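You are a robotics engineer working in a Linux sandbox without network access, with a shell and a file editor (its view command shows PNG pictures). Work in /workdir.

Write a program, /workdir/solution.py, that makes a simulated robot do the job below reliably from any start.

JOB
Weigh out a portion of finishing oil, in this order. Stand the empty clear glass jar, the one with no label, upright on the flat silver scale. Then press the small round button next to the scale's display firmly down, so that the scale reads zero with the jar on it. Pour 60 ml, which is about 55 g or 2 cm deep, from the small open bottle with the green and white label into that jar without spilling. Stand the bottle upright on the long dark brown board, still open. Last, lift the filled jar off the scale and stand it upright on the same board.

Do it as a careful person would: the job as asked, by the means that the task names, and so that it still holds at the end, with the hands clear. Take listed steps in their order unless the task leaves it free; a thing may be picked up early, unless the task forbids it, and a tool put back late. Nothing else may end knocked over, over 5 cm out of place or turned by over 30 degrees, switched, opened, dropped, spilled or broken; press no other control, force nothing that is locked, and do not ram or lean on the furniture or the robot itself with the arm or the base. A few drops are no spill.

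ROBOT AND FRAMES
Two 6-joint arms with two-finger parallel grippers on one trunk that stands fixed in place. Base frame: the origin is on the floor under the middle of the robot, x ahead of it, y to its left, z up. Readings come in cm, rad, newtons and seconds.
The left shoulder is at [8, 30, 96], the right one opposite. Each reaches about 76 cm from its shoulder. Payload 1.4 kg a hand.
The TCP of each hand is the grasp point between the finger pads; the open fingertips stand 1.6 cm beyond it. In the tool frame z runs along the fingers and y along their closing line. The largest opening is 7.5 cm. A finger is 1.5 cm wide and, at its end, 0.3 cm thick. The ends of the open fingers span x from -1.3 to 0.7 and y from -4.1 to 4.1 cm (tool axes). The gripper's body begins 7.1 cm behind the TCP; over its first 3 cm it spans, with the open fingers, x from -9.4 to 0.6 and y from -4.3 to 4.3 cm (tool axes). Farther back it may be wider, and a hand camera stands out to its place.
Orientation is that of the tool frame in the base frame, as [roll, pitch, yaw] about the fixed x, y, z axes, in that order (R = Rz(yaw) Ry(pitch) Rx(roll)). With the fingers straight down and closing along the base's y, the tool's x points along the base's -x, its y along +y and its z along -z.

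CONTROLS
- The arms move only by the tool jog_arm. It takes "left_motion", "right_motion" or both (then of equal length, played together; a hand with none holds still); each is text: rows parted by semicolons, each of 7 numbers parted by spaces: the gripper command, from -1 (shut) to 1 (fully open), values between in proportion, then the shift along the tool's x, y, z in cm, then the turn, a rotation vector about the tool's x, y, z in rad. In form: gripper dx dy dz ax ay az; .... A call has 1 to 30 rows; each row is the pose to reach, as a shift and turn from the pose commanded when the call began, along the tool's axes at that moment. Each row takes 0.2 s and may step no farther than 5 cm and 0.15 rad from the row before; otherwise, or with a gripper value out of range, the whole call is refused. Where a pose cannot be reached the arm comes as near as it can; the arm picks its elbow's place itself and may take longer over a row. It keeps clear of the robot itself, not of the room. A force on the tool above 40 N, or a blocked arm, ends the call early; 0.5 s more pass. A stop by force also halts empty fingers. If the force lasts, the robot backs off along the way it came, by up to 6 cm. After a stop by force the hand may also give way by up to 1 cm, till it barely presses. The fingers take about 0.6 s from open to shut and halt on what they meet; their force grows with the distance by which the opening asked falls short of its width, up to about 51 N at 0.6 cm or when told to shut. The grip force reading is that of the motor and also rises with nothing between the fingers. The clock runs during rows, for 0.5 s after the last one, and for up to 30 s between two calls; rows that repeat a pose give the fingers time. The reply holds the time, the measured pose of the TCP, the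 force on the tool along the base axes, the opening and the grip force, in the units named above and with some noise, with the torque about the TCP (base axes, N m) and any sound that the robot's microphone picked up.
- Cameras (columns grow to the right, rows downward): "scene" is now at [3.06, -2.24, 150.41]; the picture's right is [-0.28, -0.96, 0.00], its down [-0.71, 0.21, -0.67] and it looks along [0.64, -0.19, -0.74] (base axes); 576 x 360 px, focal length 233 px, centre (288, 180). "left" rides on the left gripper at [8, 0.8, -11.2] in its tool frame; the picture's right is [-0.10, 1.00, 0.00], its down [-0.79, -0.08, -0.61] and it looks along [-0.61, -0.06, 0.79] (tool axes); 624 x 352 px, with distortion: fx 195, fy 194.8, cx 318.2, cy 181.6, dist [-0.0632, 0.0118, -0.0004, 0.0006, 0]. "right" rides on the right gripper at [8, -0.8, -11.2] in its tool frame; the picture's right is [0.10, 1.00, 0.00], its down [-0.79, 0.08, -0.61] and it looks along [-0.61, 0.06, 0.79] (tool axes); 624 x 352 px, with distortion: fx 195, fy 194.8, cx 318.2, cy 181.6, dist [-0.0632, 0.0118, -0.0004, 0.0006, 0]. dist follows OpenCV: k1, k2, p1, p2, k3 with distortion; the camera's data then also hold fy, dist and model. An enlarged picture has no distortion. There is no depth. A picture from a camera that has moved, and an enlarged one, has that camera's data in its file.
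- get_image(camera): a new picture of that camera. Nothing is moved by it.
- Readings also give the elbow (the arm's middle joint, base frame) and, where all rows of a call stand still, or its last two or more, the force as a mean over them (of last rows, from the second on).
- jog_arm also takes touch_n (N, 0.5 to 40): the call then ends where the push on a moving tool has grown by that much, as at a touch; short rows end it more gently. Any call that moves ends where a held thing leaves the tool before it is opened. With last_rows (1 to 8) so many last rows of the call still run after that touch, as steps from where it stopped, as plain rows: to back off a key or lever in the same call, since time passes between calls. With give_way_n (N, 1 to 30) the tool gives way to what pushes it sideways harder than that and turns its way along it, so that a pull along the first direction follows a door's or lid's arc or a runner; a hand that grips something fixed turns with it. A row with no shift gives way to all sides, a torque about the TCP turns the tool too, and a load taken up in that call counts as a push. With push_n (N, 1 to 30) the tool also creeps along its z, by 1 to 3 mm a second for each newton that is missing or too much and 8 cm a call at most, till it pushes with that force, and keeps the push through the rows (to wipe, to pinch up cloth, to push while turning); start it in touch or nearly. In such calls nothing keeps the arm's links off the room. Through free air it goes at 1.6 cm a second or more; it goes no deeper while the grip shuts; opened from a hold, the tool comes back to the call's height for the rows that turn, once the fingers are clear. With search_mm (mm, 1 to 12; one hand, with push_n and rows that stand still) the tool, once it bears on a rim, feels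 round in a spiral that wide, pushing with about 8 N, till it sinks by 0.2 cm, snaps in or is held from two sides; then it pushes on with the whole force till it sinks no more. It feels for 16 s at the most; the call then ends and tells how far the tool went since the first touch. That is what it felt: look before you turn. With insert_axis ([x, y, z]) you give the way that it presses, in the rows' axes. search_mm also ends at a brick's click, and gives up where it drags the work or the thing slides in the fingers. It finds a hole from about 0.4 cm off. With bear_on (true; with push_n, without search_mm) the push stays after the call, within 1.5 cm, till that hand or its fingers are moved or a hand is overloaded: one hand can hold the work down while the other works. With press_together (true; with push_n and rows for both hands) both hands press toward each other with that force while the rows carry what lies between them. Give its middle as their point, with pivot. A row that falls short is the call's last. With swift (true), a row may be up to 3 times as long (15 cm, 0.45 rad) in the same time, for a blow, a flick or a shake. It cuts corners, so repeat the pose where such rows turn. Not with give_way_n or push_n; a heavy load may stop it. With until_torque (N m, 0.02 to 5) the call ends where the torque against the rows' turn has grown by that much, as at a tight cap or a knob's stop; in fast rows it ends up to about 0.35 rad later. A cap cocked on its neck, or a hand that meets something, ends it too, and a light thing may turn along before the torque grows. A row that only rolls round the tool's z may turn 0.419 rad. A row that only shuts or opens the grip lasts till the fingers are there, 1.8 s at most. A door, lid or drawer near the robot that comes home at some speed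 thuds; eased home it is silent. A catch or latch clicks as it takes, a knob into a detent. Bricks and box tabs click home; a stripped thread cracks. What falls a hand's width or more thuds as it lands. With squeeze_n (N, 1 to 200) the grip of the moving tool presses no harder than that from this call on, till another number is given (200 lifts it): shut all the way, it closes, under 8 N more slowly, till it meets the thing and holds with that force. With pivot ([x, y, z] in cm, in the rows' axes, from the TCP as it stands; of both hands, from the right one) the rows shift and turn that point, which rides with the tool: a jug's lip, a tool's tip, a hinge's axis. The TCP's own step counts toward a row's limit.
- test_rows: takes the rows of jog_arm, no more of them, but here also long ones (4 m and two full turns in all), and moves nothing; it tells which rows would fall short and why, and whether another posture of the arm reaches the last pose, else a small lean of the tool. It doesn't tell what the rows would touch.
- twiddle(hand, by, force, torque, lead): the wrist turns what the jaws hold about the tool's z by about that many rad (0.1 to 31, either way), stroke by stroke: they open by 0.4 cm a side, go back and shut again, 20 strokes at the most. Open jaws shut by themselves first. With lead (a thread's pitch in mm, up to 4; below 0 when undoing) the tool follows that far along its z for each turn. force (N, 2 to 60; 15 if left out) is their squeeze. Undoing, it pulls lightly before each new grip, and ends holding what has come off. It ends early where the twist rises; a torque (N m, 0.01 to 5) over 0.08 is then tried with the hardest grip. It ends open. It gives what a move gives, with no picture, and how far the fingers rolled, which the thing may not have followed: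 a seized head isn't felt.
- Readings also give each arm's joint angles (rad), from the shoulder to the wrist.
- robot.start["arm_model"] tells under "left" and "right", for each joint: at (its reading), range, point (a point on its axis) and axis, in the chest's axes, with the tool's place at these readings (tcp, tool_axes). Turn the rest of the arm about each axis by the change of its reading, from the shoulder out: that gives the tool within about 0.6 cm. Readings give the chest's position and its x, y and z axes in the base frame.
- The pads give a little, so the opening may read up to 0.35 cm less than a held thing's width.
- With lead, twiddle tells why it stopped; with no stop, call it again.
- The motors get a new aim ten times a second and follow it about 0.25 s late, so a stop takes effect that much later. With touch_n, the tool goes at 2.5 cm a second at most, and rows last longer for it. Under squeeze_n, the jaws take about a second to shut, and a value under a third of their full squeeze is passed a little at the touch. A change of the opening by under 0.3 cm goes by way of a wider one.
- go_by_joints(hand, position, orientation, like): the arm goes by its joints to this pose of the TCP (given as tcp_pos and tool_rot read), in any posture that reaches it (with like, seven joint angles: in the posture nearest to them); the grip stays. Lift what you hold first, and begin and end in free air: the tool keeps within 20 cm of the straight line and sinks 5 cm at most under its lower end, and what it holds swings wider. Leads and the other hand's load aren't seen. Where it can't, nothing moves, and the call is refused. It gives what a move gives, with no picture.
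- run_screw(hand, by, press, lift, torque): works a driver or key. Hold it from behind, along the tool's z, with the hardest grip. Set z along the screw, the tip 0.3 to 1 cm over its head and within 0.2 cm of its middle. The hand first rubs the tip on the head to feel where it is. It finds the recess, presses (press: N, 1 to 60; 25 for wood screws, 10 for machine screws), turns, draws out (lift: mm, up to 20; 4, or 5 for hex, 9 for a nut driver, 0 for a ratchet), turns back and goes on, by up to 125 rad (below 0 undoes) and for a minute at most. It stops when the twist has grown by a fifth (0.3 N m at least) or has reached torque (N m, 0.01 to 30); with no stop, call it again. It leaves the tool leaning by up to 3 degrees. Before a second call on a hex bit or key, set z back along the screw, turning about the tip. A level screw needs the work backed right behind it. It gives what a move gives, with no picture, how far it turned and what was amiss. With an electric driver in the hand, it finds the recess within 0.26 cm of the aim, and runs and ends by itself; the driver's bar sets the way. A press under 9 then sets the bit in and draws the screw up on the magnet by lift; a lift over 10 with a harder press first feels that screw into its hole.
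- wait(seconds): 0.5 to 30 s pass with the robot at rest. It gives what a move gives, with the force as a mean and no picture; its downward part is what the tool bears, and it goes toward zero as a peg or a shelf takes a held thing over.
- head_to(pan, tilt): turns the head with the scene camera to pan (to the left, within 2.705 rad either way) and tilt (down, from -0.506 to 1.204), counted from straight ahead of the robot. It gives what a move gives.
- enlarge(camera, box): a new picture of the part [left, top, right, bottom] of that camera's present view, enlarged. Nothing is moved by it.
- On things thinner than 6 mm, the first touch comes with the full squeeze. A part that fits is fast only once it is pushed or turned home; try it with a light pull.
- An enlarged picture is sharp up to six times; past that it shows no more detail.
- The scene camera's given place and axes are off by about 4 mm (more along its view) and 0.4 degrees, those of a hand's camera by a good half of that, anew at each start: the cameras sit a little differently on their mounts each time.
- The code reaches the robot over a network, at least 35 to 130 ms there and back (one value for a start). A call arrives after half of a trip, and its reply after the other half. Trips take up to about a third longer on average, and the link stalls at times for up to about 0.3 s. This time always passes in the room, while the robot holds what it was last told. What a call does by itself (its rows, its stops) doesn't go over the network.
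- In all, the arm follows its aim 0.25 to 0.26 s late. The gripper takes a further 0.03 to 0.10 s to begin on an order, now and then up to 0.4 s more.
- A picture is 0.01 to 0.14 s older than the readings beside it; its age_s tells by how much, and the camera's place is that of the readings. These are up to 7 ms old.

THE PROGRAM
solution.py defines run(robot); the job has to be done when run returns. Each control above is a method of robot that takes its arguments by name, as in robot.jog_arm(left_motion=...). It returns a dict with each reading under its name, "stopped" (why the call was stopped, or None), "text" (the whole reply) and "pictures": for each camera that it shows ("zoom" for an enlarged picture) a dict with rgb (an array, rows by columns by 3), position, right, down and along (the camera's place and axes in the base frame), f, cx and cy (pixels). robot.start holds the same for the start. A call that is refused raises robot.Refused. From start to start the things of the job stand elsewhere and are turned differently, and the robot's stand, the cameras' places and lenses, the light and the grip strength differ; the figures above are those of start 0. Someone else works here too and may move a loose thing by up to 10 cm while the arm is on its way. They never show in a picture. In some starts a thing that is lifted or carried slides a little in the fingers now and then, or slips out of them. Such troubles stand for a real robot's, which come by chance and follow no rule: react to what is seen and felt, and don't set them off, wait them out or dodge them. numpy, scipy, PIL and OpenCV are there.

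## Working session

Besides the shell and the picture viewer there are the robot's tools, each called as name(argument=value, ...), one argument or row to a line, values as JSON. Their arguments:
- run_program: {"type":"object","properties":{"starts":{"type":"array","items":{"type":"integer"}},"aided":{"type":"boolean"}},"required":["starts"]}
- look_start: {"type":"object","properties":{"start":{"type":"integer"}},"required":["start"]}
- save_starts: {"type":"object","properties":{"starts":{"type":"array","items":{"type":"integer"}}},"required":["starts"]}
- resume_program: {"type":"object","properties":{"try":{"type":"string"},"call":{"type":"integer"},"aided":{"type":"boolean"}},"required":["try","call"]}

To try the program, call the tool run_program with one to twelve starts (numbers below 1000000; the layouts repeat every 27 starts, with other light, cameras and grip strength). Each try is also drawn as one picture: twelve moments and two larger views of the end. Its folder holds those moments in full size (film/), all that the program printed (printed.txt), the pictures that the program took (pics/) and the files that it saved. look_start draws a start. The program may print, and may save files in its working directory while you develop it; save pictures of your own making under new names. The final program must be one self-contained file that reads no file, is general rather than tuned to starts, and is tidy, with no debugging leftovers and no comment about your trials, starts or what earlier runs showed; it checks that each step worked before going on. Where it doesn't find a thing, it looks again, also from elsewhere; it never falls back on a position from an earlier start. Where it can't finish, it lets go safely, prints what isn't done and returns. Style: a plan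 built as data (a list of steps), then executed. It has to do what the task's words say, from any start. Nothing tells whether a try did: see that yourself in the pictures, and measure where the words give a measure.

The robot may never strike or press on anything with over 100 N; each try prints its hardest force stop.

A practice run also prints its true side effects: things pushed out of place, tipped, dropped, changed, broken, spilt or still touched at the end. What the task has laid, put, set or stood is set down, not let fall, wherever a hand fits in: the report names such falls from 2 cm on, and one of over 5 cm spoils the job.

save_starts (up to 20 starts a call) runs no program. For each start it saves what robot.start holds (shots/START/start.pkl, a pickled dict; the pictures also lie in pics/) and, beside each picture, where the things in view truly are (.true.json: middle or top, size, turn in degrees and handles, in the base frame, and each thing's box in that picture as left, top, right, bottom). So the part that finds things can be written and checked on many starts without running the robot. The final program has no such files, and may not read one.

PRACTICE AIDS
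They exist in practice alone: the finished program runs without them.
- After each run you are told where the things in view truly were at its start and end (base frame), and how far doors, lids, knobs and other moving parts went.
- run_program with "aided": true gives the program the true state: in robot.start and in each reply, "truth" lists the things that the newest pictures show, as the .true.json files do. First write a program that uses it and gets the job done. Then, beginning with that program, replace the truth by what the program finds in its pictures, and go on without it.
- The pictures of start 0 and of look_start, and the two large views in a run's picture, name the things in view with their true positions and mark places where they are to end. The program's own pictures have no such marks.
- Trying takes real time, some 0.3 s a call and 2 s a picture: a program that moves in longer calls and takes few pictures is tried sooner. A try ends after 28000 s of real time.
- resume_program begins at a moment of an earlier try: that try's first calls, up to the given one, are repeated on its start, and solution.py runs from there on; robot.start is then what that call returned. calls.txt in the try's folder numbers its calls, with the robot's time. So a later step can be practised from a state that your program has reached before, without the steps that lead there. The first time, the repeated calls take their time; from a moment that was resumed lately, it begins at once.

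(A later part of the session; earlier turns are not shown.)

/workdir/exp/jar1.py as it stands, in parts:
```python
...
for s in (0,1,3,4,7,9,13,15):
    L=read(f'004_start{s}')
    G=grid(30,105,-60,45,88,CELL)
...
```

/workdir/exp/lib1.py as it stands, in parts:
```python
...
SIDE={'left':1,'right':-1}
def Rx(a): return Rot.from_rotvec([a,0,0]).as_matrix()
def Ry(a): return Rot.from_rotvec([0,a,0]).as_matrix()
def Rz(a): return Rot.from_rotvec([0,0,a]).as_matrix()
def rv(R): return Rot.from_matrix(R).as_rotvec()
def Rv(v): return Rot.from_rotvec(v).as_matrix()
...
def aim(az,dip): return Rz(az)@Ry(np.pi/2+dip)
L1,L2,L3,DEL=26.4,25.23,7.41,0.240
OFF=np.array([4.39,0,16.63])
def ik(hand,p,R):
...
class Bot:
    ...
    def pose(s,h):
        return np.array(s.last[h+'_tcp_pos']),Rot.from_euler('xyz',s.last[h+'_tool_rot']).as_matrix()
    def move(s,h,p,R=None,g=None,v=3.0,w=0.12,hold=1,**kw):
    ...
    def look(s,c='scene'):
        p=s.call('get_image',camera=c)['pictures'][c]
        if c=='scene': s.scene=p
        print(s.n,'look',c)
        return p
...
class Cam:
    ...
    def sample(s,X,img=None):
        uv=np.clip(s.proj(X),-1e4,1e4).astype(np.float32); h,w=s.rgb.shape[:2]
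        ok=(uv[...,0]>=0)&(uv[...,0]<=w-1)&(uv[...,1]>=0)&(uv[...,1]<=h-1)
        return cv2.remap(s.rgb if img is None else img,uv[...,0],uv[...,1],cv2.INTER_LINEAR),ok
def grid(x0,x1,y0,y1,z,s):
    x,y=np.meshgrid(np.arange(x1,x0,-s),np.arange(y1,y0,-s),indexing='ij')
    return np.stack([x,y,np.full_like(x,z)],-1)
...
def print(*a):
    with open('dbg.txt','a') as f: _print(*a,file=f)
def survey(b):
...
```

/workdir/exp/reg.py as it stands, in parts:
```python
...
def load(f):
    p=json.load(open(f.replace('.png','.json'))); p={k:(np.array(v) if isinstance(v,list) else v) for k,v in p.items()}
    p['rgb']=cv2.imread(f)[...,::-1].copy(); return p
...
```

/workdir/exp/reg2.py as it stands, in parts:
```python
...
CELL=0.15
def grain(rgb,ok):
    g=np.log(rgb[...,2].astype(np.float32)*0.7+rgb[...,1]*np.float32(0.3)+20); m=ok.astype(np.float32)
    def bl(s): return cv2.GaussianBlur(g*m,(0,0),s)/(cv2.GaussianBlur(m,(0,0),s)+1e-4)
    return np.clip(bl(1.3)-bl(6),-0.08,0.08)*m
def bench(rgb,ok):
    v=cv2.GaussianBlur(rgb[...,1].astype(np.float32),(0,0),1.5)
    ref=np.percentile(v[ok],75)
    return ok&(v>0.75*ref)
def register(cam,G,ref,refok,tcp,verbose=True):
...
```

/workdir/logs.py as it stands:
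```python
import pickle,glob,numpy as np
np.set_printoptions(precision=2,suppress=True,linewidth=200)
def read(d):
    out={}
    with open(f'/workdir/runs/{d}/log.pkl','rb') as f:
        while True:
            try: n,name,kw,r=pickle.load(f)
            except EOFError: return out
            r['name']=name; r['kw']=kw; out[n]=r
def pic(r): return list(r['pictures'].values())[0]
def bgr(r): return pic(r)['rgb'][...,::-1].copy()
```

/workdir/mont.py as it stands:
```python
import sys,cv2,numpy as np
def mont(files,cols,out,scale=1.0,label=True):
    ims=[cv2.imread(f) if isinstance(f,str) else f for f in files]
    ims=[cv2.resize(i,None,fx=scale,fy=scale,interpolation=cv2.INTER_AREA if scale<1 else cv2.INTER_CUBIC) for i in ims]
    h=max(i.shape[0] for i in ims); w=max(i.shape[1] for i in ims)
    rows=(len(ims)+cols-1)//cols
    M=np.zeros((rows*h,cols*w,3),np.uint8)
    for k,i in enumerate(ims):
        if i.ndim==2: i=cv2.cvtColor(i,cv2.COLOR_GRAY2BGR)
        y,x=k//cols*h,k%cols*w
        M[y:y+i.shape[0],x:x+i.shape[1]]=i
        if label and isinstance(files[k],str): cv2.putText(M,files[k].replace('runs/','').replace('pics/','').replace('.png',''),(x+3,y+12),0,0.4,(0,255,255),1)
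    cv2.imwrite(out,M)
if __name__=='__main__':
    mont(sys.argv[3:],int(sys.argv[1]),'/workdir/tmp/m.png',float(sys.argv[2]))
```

resume_program(
  try="005_start0",
  call=84,
  aided=true,
)

```text
start 0: the program crashed; ended at 104 s after 32 calls; force stops 0; side effects: linseed bottle is still touched; picture: runs/006_start0/film.png
truly, at the start (base frame, cm): clean spare jar middle [64.3, -29.3, 91.2], turned 15.0 degrees; bench scale pan top [63.3, -11.0, 89.8], turned -90.0 degrees; bench scale tare button middle [52.9, -16.5, 89.9], slid to -0.0 (shut 0.0, open 0.2); linseed oil bottle middle [69.2, 4.5, 95.9], turned 156.0 degrees; walnut board middle [67.0, 18.0, 88.6], turned 0.0 degrees; lid middle [55.0, 29.0, 88.8], turned -90.0 degrees; bench scale middle [61.5, -11.0, 88.9], turned -90.0 degrees; scoop drawer middle [66.6, 29.8, 72.3], slid to 0.0 (shut 0.0, open 33.0); abrasives drawer middle [66.6, -17.7, 72.3], slid to 0.0 (shut 0.0, open 33.0); wax drawer middle [66.6, -57.7, 72.3], slid to 0.0 (shut 0.0, open 33.0); bare ash butter board middle [81.5, -20.5, 88.6], turned 0.0 degrees; vice screw bar middle [41.5, -75.0, 92.6], turned to 0.0 degrees (shut 0.0, open 200.0)
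truly, at the end (base frame, cm): clean spare jar middle [65.2, -10.9, 93.0], turned 33.0 degrees; bench scale pan top [63.3, -11.0, 89.8], turned -90.0 degrees; bench scale tare button middle [52.9, -16.5, 89.9], slid to -0.0 (shut 0.0, open 0.2); linseed oil bottle middle [68.9, -0.5, 101.6], turned 153.0 degrees; walnut board middle [67.0, 18.0, 88.6], turned 0.0 degrees; bench scale middle [61.5, -11.0, 88.9], turned -90.0 degrees; bare ash butter board middle [81.5, -20.5, 88.6], turned 0.0 degrees; sanding block middle [92.5, -5.0, 89.5], turned -87.0 degrees; abrasives drawer middle [66.6, -17.7, 72.3], slid to 0.0 (shut 0.0, open 33.0); oil brush middle [98.5, -1.0, 88.8], turned -86.0 degrees; finished stirring paddle middle [88.0, -32.1, 88.6], turned 0.0 degrees; lid middle [55.0, 29.0, 88.8], turned -90.0 degrees; finished pan turner middle [88.0, -39.0, 88.6], turned -1.0 degrees; pencil-marked ash board middle [99.0, -20.5, 88.6], turned 0.0 degrees; rough-carved serving spoon middle [87.6, 31.4, 88.8], turned 2.0 degrees; felt wax applicator middle [106.0, 13.5, 90.4], turned -90.0 degrees
truly, parts that move: bench scale tare button slides from 0 (shut) to 2 (open) mm: -0 at the start, -0 to 2 on the way, -0 at the end; scoop drawer slides from 0 (shut) to 330 (open) mm: 0 at the start, 0 to 0 on the way, 0 at the end; abrasives drawer slides from 0 (shut) to 330 (open) mm: 0 at the start, 0 to 0 on the way, 0 at the end; wax drawer slides from 0 (shut) to 330 (open) mm: 0 at the start, 0 to 0 on the way, 0 at the end; vice screw bar turns from 0 (shut) to 200 (open) degrees: 0 at the start, 0 to 0 on the way, 0 at the end; vice jaw slides from 0 (shut) to 80 (open) mm: 0 at the start, 0 to 0 on the way, 0 at the end
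Traceback (most recent call last):
  File "solution.py", line 205, in run
    b.move(h,pc+p-x[:3]-pm,Rv(-x[3:])@R,w=0.02,hold=4)
    ~~~~~~^^^^^^^^^^^^^^^^^^^^^^^^^^^^^^^^^^^^^^^^^^^^
  File "solution.py", line 55, in move
    r=s.call('jog_arm',**{h+'_motion':rows},**kw)
  File "solution.py", line 40, in call
    r=getattr(s.r,name)(**kw); s.n+=1
Refused: motion must be text of numbers, spaces and semicolons
```

```bash
cd /workdir; ls runs; sed -e 's/ dq .*//' -e 's/F \[[^]]*\]//' runs/006*/dbg.txt | grep -v -e zoom -e 'left over' | tail -n +3 | awk '/TRUE/{printf "%s",$0; next}{printf "\n%s",$0}' | sed 's/  */ /g' | cut -c1-220
```

```text
002_start0
003_start0
004_start0
004_start1
004_start13
004_start15
004_start3
004_start4
004_start7
004_start9
005_start0
006_start0

9 move right [ 58.25 -25.65 98.54] err [-0.06 -0.05 1.19] rot [ 0.27 -1.39 -0.05] w 0.41 0.0 None
10 look right
x [ 0.15 0.01 -0.57] [-1.85 0.72 1.68]
11 move left [62. 36. 99.] err [-0.09 0.26 0.98] rot [-0.14 -1.12 0.75] w 7.52 0.2 None
12 look left
x [-0.2 -0.22 0.17] [ 1.27 -1.59 -0.32]
13 move left [ 60.85 7.87 104. ] err [-0.18 0.02 0.98] rot [-0.08 -0.23 -0.2 ] w 7.52 0.1 None
14 move left [63.1 7.32 95.85] err [ 0.2 -0.16 1.7 ] rot [ 0.04 -1.27 -0.1 ] w 7.52 0.0 None
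15 move left [62.71 7.5 95.14] err [ 0.21 -0.23 1.57] rot [-0.07 -1.41 -0.16] w 7.52 0.0 None
16 move left [62.7 7.57 95.26] err [ 0.26 -0.17 1.46] rot [-0.21 -1.53 -0.21] w 7.52 0.1 None
17 move left [69.42 4.78 95.38] err [ 0.08 -0.03 1.48] rot [-0.53 -1.09 -0.09] w 7.52 0.0 None
18 move left [69.61 4.64 95.35] err [ 0.15 -0.01 1.41] rot [-0.45 -1.22 -0.25] w 7.52 0.1 None
19 move left [69.61 4.64 95.35] err [0.17 0.04 1.42] rot [-0.32 -1.2 0.02] w 5.5 50.6 None
20 look left TRUE [69.2, 4.5, 95.9] 0 155.0 94.5 None
21 move left [69.51 4.57 99.92] err [-0.28 0.27 -1.59] rot [1.36 2.76 0.01] w 5.5 50.7 None
22 move left [ 69.96 4.33 102.92] err [-0.22 0.23 -1.79] rot [1.63 2.92 0.07] w 5.5 50.4 None
23 look left TRUE [69.2, 4.5, 100.1] 1 155.0 98.0 None
24 move left [ 70.49 -1.88 103.03] err [-0.5 3.56 -2.1 ] rot [1.07 1.59 2.63] w 5.5 50.8 None
25 move left [ 69.98 -6.79 102.87] err [-0.4 7.7 -1.65] rot [-22.71 12.38 2.91] w 5.5 50.3 None TRUE [69.0, 1.0, 100.2] 4 153.0 100.4 None
26 move left [ 69.34 -12. 100.81] err [ 0.13 12.3 1.53] rot [-43.48 20.54 2.79] w 5.5 50.3 None
27 move left [ 68.81 -16.6 97.63] err [ 0.37 16.21 4.81] rot [-79.43 37.36 5.26] w 5.5 51.4 None
28 move left [ 68.57 -20.51 94.34] err [ 0.39 19.82 8.09] rot [-112.91 53.43 8.03] w 5.5 50.8 None
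29 look left
30 look right TRUE [68.9, -0.5, 101.6] 17 153.0 103.9 None
```

```bash
cd /workdir; python3 - <<'EOF'
from logs import *
from mont import mont
L=read('006_start0')
for n in (24,25,26):
    print({k:v for k,v in L[n].items() if k not in L[22] or k in ('left_joint angles','left_tcp_pos','right_tcp_pos','clock','left_wrist_force')})
mont([bgr(L[30])[::-1,::-1],bgr(L[31]),bgr(L[23])[::-1,::-1]],3,'tmp/m.png')
EOF
```

```text
{'clock': 99.4, 'left_tcp_pos': [69.99, 1.68, 100.93], 'left_wrist_force': [6.6, -3.1, -2.4], 'left_joint angles': [0.412, 1.159, 0.0, 0.311, 0.532, 1.559, 0.024], 'left hand out of reach, approached as far as the arm can': 'row 3 (row 3: the arm is stretched; short by 0.7 cm and 0.017 rad)', 'right_tcp_pos': [58.22, -25.66, 99.74]}
{'clock': 100.4, 'left_tcp_pos': [69.58, 0.91, 101.22], 'left_wrist_force': [0.1, 0.1, -0.7], 'left_joint angles': [0.438, 1.143, 0.0, 0.337, 0.517, 1.6, -0.031], 'left hand out of reach, approached as far as the arm can': 'row 2 (row 2: the arm is stretched; short by 0.8 cm and 0.07 rad)', 'right_tcp_pos': [58.22, -25.66, 99.75]}
{'clock': 101.5, 'left_tcp_pos': [69.47, 0.3, 102.34], 'left_wrist_force': [-5.5, 4.0, -1.3], 'left_joint angles': [0.457, 1.14, 0.0, 0.321, 0.51, 1.637, -0.068], 'left hand out of reach, approached as far as the arm can': 'row 2 (row 2: the arm is stretched; short by 0.7 cm and 0.052 rad)', 'right_tcp_pos': [58.23, -25.66, 99.75]}
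```

View /workdir/tmp/m.png

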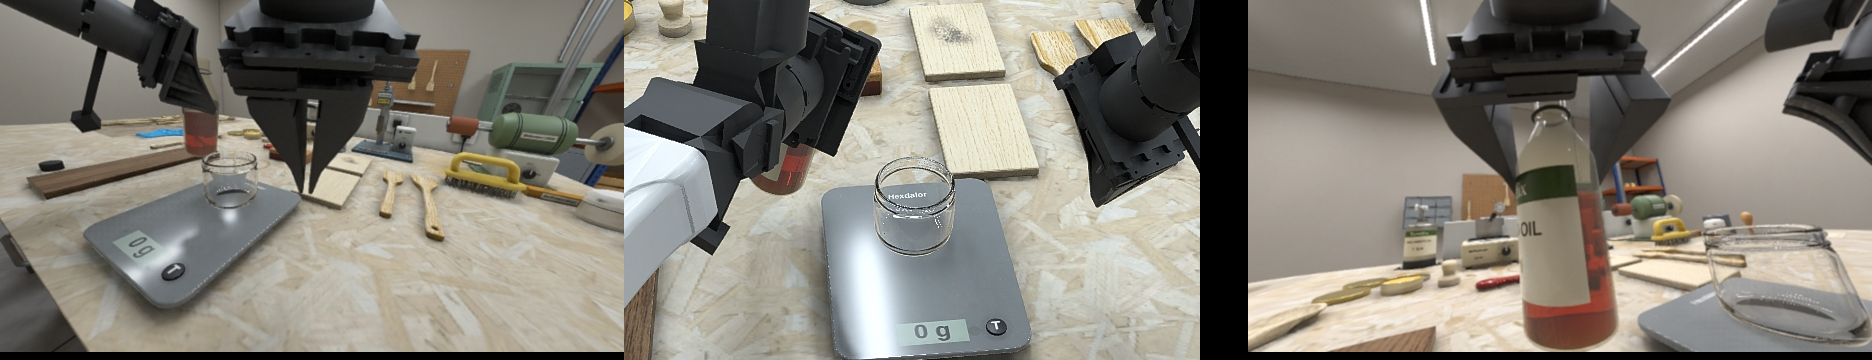

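```bash
cd /workdir; cat exp/lib1.py > solution.py; cat >> solution.py <<'EOF'
def run(robot):
    b=Bot(robot); survey(b); rng=np.random.default_rng(int(robot.start['pictures']['scene']['f'])); out=[]
    S=np.array(b.T['bench scale pan']['top'])
    for h in SIDE:
        n=0
        while n<16:
            y=S[1]+(rng.uniform(-40,-5) if h=='right' else rng.uniform(34,50)); x=rng.uniform(S[0]-8,72)
            az=np.arctan2(y-30*SIDE[h],x-6)+rng.uniform(-25,25)*D; u=np.array([np.cos(az),np.sin(az),0])
            p=np.array([x,y,rng.uniform(104,108)]); R=Rv(u*rng.uniform(-60,60)*D)@aim(az,rng.uniform(20,50)*D)
            q=ik(h,p,R)
            if q is None or q[3]<0.5 or abs(q[4])>1.35: continue
            seq=[(p+rng.uniform(-1.5,1.5,3),Rv(rng.uniform(-4,4,3)*D)@R) for _ in range(3)]
            if any(ik(h,*s) is None or ik(h,*s)[3]<0.4 for s in seq): continue
            n+=1; b.move(h,p,R)
            for s in seq:
                q0=ik(h,*b.cmd[h]); m0=np.array(b.last[h+'_joint angles'])
                b.move(h,*s,v=0.3,w=0.015)
                out.append(dict(h=h,q0=q0,m0=m0,q=ik(h,*s),m=np.array(b.last[h+'_joint angles']),pose=b.pose(h),cmd=s))
            b.look(h); out[-1]['n']=b.n
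        b.move(h,[37,SIDE[h]*52,110],aim(SIDE[h]*35*D,35*D))
    pickle.dump(out,open('cal.pkl','wb'))
EOF
```

```text
(no output)
```

run_program(
  starts=[4,7],
  aided=true,
)

```text
start 4: the program ran to its end; ended at 299 s after 173 calls; force stops 0; side effects: none; picture: runs/007_start4/film.png
truly, at the start (base frame, cm): clean spare jar middle [46.3, -21.4, 91.2], turned -150.0 degrees; bench scale pan top [53.3, -6.0, 89.8], turned -90.0 degrees; bench scale tare button middle [42.9, -11.5, 89.9], slid to -0.0 (shut 0.0, open 0.2); linseed oil bottle middle [48.5, 12.4, 95.9], turned 124.0 degrees; walnut board middle [57.0, 23.0, 88.6], turned 0.0 degrees; scoop drawer middle [56.6, 34.8, 72.3], slid to 0.0 (shut 0.0, open 33.0); bench scale middle [51.5, -6.0, 88.9], turned -90.0 degrees; abrasives drawer middle [56.6, -12.7, 72.3], slid to 0.0 (shut 0.0, open 33.0); wax drawer middle [56.6, -52.7, 72.3], slid to 0.0 (shut 0.0, open 33.0); bare ash butter board middle [71.5, -15.5, 88.6], turned 0.0 degrees
truly, at the end (base frame, cm): clean spare jar middle [46.3, -21.4, 91.2], turned -150.0 degrees; bench scale pan top [53.3, -6.0, 89.8], turned -90.0 degrees; bench scale tare button middle [42.9, -11.5, 89.9], slid to -0.0 (shut 0.0, open 0.2); linseed oil bottle middle [48.5, 12.4, 95.9], turned 124.0 degrees; walnut board middle [57.0, 23.0, 88.6], turned 0.0 degrees; vice jaw middle [39.0, -70.0, 95.0], slid to 0.0 (shut 0.0, open 8.0); vice screw bar middle [31.5, -70.0, 92.6], turned to 0.0 degrees (shut 0.0, open 200.0); lid middle [45.0, 34.0, 88.8], turned -90.0 degrees; pasteboard care card middle [65.5, -70.0, 88.0], turned -86.0 degrees; wax drawer middle [56.6, -52.7, 72.3], slid to 0.0 (shut 0.0, open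 33.0)
truly, parts that move: bench scale tare button slides from 0 (shut) to 2 (open) mm: -0 at the start, -0 to -0 on the way, -0 at the end; scoop drawer slides from 0 (shut) to 330 (open) mm: 0 at the start, 0 to 0 on the way, 0 at the end; abrasives drawer slides from 0 (shut) to 330 (open) mm: 0 at the start, 0 to 0 on the way, 0 at the end; wax drawer slides from 0 (shut) to 330 (open) mm: 0 at the start, 0 to 0 on the way, 0 at the end; vice jaw slides from 0 (shut) to 80 (open) mm: 0 at the start, 0 to 0 on the way, 0 at the end; vice screw bar turns from 0 (shut) to 200 (open) degrees: 0 at the start, 0 to 0 on the way, 0 at the end; spoon drawer slides from 0 (shut) to 330 (open) mm: 0 at the start, 0 to 0 on the way, 0 at the end; dial turns from 0 (shut) to 355 (open) degrees: 0 at the start, 0 to 0 on the way, 0 at the end

start 7: the program ran to its end; ended at 325 s after 173 calls; force stops 0; side effects: none; picture: runs/007_start7/film.png
truly, at the start (base frame, cm): clean spare jar middle [62.8, -31.1, 91.2], turned 98.0 degrees; bench scale pan top [58.3, -6.0, 89.8], turned -90.0 degrees; bench scale tare button middle [47.9, -11.5, 89.9], slid to -0.0 (shut 0.0, open 0.2); linseed oil bottle middle [65.5, 10.0, 95.9], turned -61.0 degrees; walnut board middle [57.6, 21.7, 88.6], turned 3.0 degrees; lid middle [50.0, 34.0, 88.8], turned -90.0 degrees; bench scale middle [56.5, -6.0, 88.9], turned -90.0 degrees; abrasives drawer middle [61.6, -12.7, 72.3], slid to 0.0 (shut 0.0, open 33.0); scoop drawer middle [61.6, 34.8, 72.3], slid to 0.0 (shut 0.0, open 33.0); wax drawer middle [61.6, -52.7, 72.3], slid to 0.0 (shut 0.0, open 33.0); bare ash butter board middle [76.5, -15.5, 88.6], turned 0.0 degrees; vice screw bar middle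 [36.5, -70.0, 92.6], turned to 0.0 degrees (shut 0.0, open 200.0); vice jaw middle [44.0, -70.0, 95.0], slid to 0.0 (shut 0.0, open 8.0); finished stirring paddle middle [83.0, -27.1, 88.6], turned 0.0 degrees
truly, at the end (base frame, cm): clean spare jar middle [62.8, -31.1, 91.2], turned 98.0 degrees; bench scale pan top [58.3, -6.0, 89.8], turned -90.0 degrees; bench scale tare button middle [47.9, -11.5, 89.9], slid to -0.0 (shut 0.0, open 0.2); linseed oil bottle middle [65.5, 10.0, 95.9], turned -61.0 degrees; walnut board middle [57.6, 21.7, 88.6], turned 3.0 degrees; vice jaw middle [44.0, -70.0, 95.0], slid to 0.0 (shut 0.0, open 8.0); vice screw bar middle [36.5, -70.0, 92.6], turned to 0.0 degrees (shut 0.0, open 200.0); lid middle [50.0, 34.0, 88.8], turned -90.0 degrees; pasteboard care card middle [70.5, -70.0, 88.0], turned -86.0 degrees
truly, parts that move: bench scale tare button slides from 0 (shut) to 2 (open) mm: -0 at the start, -0 to -0 on the way, -0 at the end; abrasives drawer slides from 0 (shut) to 330 (open) mm: 0 at the start, 0 to 0 on the way, 0 at the end; scoop drawer slides from 0 (shut) to 330 (open) mm: 0 at the start, 0 to 0 on the way, 0 at the end; wax drawer slides from 0 (shut) to 330 (open) mm: 0 at the start, 0 to 0 on the way, 0 at the end; vice screw bar turns from 0 (shut) to 200 (open) degrees: 0 at the start, 0 to 0 on the way, 0 at the end; vice jaw slides from 0 (shut) to 80 (open) mm: 0 at the start, 0 to 0 on the way, 0 at the end; dial turns from 0 (shut) to 355 (open) degrees: 0 at the start, 0 to 0 on the way, 0 at the end
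```

```bash
cd /workdir; cat > exp/cal.py <<'EOF'
from reg2 import *
from logs import *
def fk(h,q):
    s=-SIDE[h]; th=q[1]+q[3]+q[4]; a3=q[1]+q[3]-DEL
    r=2+L1*np.sin(q[1])+L2*np.sin(a3)+L3*np.sin(th); z=L1*np.cos(q[1])+L2*np.cos(a3)+L3*np.cos(th)
    R=Rz(s*q[0])@Ry(th)@Rx(s*(q[5]-np.pi/2))@Rz(s*q[6])
    return np.array([6,30*SIDE[h],96])+Rz(s*q[0])@[r,0,z]+R@OFF,R
for s in (4,7):
    L=read(f'007_start{s}'); C=pickle.load(open(f'runs/007_start{s}/cal.pkl','rb'))
    G=grid(30,105,-65,55,88,CELL)
    M=np.zeros(G.shape,np.uint8); OK=np.zeros(G.shape[:2],bool)
    for i in range(7,12):
        im,ok=Cam(pic(L[i])).sample(G); M[ok]=im[ok]; OK|=ok
    OK=bench(M,OK); ref=grain(M,OK)
    for h in SIDE:
        c=[x for x in C if x['h']==h]
        dq=np.array([x['m']-x['m0'] for x in c]); lag=np.array([x['q']-x['m'] for x in c]); reach=np.array([np.hypot(x['cmd'][0][0]-6,x['cmd'][0][1]-30*SIDE[h]) for x in c])
        print(s,h,'ik-vs-read',np.abs([ik(h,*x['pose'])-x['m'] for x in c]).max(0)*1000)
        for j in (0,1,3,4,5,6):
            o=[]
            for sg in (1,-1):
                k=sg*dq[:,j]>0.008; A=np.c_[np.ones(k.sum()),(reach[k]-60)/10]; w=np.linalg.lstsq(A,lag[k,j],rcond=None)[0]
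                o+=[w*1000,round(np.std(lag[k,j]-A@w)*1000,1)]
            print('   j',j,*o)
        X=[];Q=[]
        for x in c:
            if 'n' not in x: continue
            try: e=register(Cam(pic(L[x['n']])),G,ref,OK,x['pose'][0],False)
            except Exception: continue
            X.append(e);Q.append(x['m'])
        X=np.array(X)
        def model(t,q):
            p,R=fk(h,q); p2,R2=fk(h,q+np.insert(t[:6],2,0)*0.03)
            w=t[9:12]*0.005
            return np.r_[p2-p+t[6:9]+np.cross(w,p-[60,0,88])+R@t[12:15]*0.2+t[15]*0.01*(p-[60,0,88]),rv(R2@R.T)+w]
        sg=np.array([.1,.1,.1,.003,.003,.003])
        f=least_squares(lambda t:np.r_[np.concatenate([(model(t,q)-x)/sg for q,x in zip(Q,X)]),t],np.zeros(16),loss='soft_l1')
        r=np.array([model(f.x,q)-x for q,x in zip(Q,X)]); r[:,3:]/=D; Y=X.copy(); Y[:,3:]/=D
        print('   n',len(X),'spread',np.median(abs(Y-np.median(Y,0)),0),'resid',np.median(abs(r),0),'dq deg',f.x[:6]*0.03/D,f.x[6:])
EOF
python3 exp/cal.py
```

```text
4 left ik-vs-read [ 2.32  5.59  0.   11.73  7.23  2.75  2.53]
   j 0 [2.87 0.31] 1.8 [-4.05  0.82] 0.9
   j 1 [20.54  7.21] 2.6 [-14.31  -3.98] 3.0
   j 3 [3.93 0.89] 4.9 [-18.82  -4.52] 4.5
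   j 4 [14.38  5.96] 5.0 [-4.43  0.08] 5.5
   j 5 [4.7  0.08] 3.9 [-6.68 -0.39] 2.8
   j 6 [7.4  2.74] 4.4 [-3.09  0.84] 2.2
   n 16 spread [0.17 0.21 0.14 0.31 0.35 0.44] resid [0.02 0.07 0.04 0.04 0.05 0.13] dq deg [ 0.62  0.91  0.31 -2.99  1.96 -1.37] [-0.17 -0.59  1.22 -1.6  -2.99  0.1  -0.87 -0.08  0.19  0.3 ]
4 right ik-vs-read [1.55 2.44 0.   5.76 3.99 2.42 1.93]
   j 0 [ 3.94 -0.02] 1.6 [-4.37 -1.36] 1.4
   j 1 [13.24  2.25] 1.6 [-15.41  -3.99] 1.9
   j 3 [5.55 0.61] 3.0 [-10.73  -0.04] 3.6
   j 4 [8.38 1.54] 6.0 [-7.19 -1.07] 3.8
   j 5 [ 7.41 -0.33] 3.6 [-8.04 -1.16] 3.6
   j 6 [ 3.82 -0.21] 3.1 [-6.04 -0.37] 2.8
   n 16 spread [0.1  0.13 0.07 0.2  0.96 0.22] resid [0.04 0.07 0.07 0.09 0.06 0.15] dq deg [-0.15  0.55  0.61 -0.19 -0.02  2.65] [ 0.92 -0.7   0.63 -0.45 -2.31  0.14 -0.86 -0.66 -0.66  1.08]
7 left ik-vs-read [1.71 3.15 0.   3.48 3.83 2.66 1.81]
   j 0 [ 3.21 -0.37] 1.1 [-4.85 -0.67] 1.3
   j 1 [12.42  1.26] 3.0 [-16.46  -4.13] 2.5
   j 3 [6.66 0.71] 5.3 [-10.39   2.19] 5.3
   j 4 [ 7.36 -2.01] 4.4 [-7.7  -1.46] 6.3
   j 5 [7.37 0.03] 2.8 [-4.55  1.3 ] 3.2
   j 6 [ 4.83 -0.82] 2.4 [-4.93  1.17] 3.0
   n 16 spread [0.08 0.12 0.18 0.28 0.22 0.12] resid [0.03 0.07 0.03 0.06 0.06 0.19] dq deg [-0.27  0.44  0.05  1.42  0.98 -1.11] [ 1.13  0.02  0.25 -0.44 -1.78 -0.08 -0.06  0.23  0.35 -0.39]
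7 right ik-vs-read [1.4  2.21 0.   6.82 5.61 2.62 2.1 ]
   j 0 [4.37 0.6 ] 1.3 [-3.23  0.91] 0.9
   j 1 [11.64  1.8 ] 2.2 [-18.86  -4.81] 2.3
   j 3 [9.11 0.58] 4.4 [-6.4   1.05] 5.8
   j 4 [ 5.58 -0.76] 6.4 [-7.8   1.29] 6.0
   j 5 [ 5.65 -0.9 ] 3.7 [-5.87  0.87] 2.9
   j 6 [5.66 2.03] 2.6 [-5.36 -0.45] 2.3
   n 16 spread [0.18 0.07 0.16 0.22 0.17 0.21] resid [0.03 0.09 0.05 0.05 0.1  0.1 ] dq deg [ 0.97  0.54 -0.05 -1.82  1.19 -0.75] [ 0.45  0.22  0.35  0.37 -1.08  0.11 -0.17 -0.02 -0.73  0.02]
```

```bash
cd /workdir; cat > exp/prof.py <<'EOF'
from reg2 import *
from logs import *
def dark(cam,X,w=0.35):
    px=cam.f[0]/np.linalg.norm(X-cam.t)
    g=np.log(cam.rgb.astype(np.float32).mean(2)+15)
    k=int(w*px)*2+3
    return cv2.GaussianBlur(np.minimum(cv2.morphologyEx(g,cv2.MORPH_BLACKHAT,cv2.getStructuringElement(cv2.MORPH_ELLIPSE,(k,k))),0.6),(0,0),max(0.6,0.05*px))
def ring(r,z,a): return np.stack([r*np.cos(a),r*np.sin(a),z+0*a],-1)
def fit(cam,J,pts,span=2):
    d=dark(cam,J)
    G=grid(J[0]-span,J[0]+span,J[1]-span,J[1]+span,88,0.04).reshape(-1,3)
    v,ok=cam.sample(G[:,None]+pts,d); s=v.mean(1); k=s.argmax(); return G[k],s[k],d
ims=[]
def bill(cam,P,H):
    u=P-cam.t; u[2]=0; u/=np.linalg.norm(u); v=np.array([u[1],-u[0],0])
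    z,y=np.meshgrid(np.arange(17,-1.5,-0.025),np.arange(-4.2,4.2,0.025),indexing='ij')
    im,_=cam.sample(P+y[...,None]*v+z[...,None]*[0,0,1]); im=im[...,::-1].copy()
    for k in range(17):
        cv2.putText(im,str(k),(0,int((17-k)*40)),0,0.4,(255,0,0))
        for j in range(-4,5): cv2.circle(im,(int((j+4.2)*40),int((17-k)*40)),1,(255,0,0),-1)
    print(cam.t-P)
    return im
for s in (0,3,9,15):
    L=read(f'004_start{s}')
    G=grid(30,105,-60,45,88,CELL)
    M=np.zeros(G.shape,np.uint8); OK=np.zeros(G.shape[:2],bool)
    for i in range(7,12):
        im,ok=Cam(pic(L[i])).sample(G); M[ok]=im[ok]; OK|=ok
    OK=bench(M,OK); ref=grain(M,OK)
    B=np.array([t['centre'] for t in L[13]['truth'] if 'oil bottle' in t['name']][0]); B[2]=88
    a=np.linspace(-np.pi,np.pi,72,endpoint=False)
    P,sc,_=fit(Cam(pic(L[13])),B,ring(1.42,13.8,a)); print(s,P-B,sc)
    cam=Cam(pic(L[26])); register(cam,G,ref,OK,np.array(L[24]['left_tcp_pos']),False)
    ims.append(bill(cam,P,17))
J=np.array([48.4-0.36,-28.3-0.22,88]); cam=Cam(pic(L[21])); register(cam,G,ref,OK,np.array(L[20]['right_tcp_pos']),False)
ims.append(bill(cam,J,17))
mont(ims,5,'tmp/m.png')
# finger tips
T=[]
for s in range(17):
    d=pickle.load(open(f'shots/{s}/start.pkl','rb'))
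    for h in SIDE:
        c=Cam(d['pictures'][h]); R=Rot.from_euler('xyz',d[h+'_tool_rot']).as_matrix(); p=np.array(d[h+'_tcp_pos'])
        T.append(np.r_[R.T@(c.t-p),R.T@c.R[:,2],c.c])
print(np.array(T)[::2].std(0),np.array(T)[::2].mean(0))
EOF
python3 exp/prof.py
```

```text
0 [ 0.08 -0.2   0.  ] 0.5850496
[-19.78   8.73   8.4 ]
3 [0.8  0.48 0.  ] 0.59162396
[-20.6    8.61   8.13]
9 [-0.8   1.04  0.  ] 0.5637715
[-16.96  13.81   7.92]
15 [-0.16  0.24  0.  ] 0.5613217
[-18.46  11.77   8.06]
[-21.52  -1.14   7.75]
[0.02 0.02 0.01 0.   0.   0.   0.   0.  ] [  7.95   0.78 -11.24  -0.61  -0.06   0.79 317.7  181.1 ]
```

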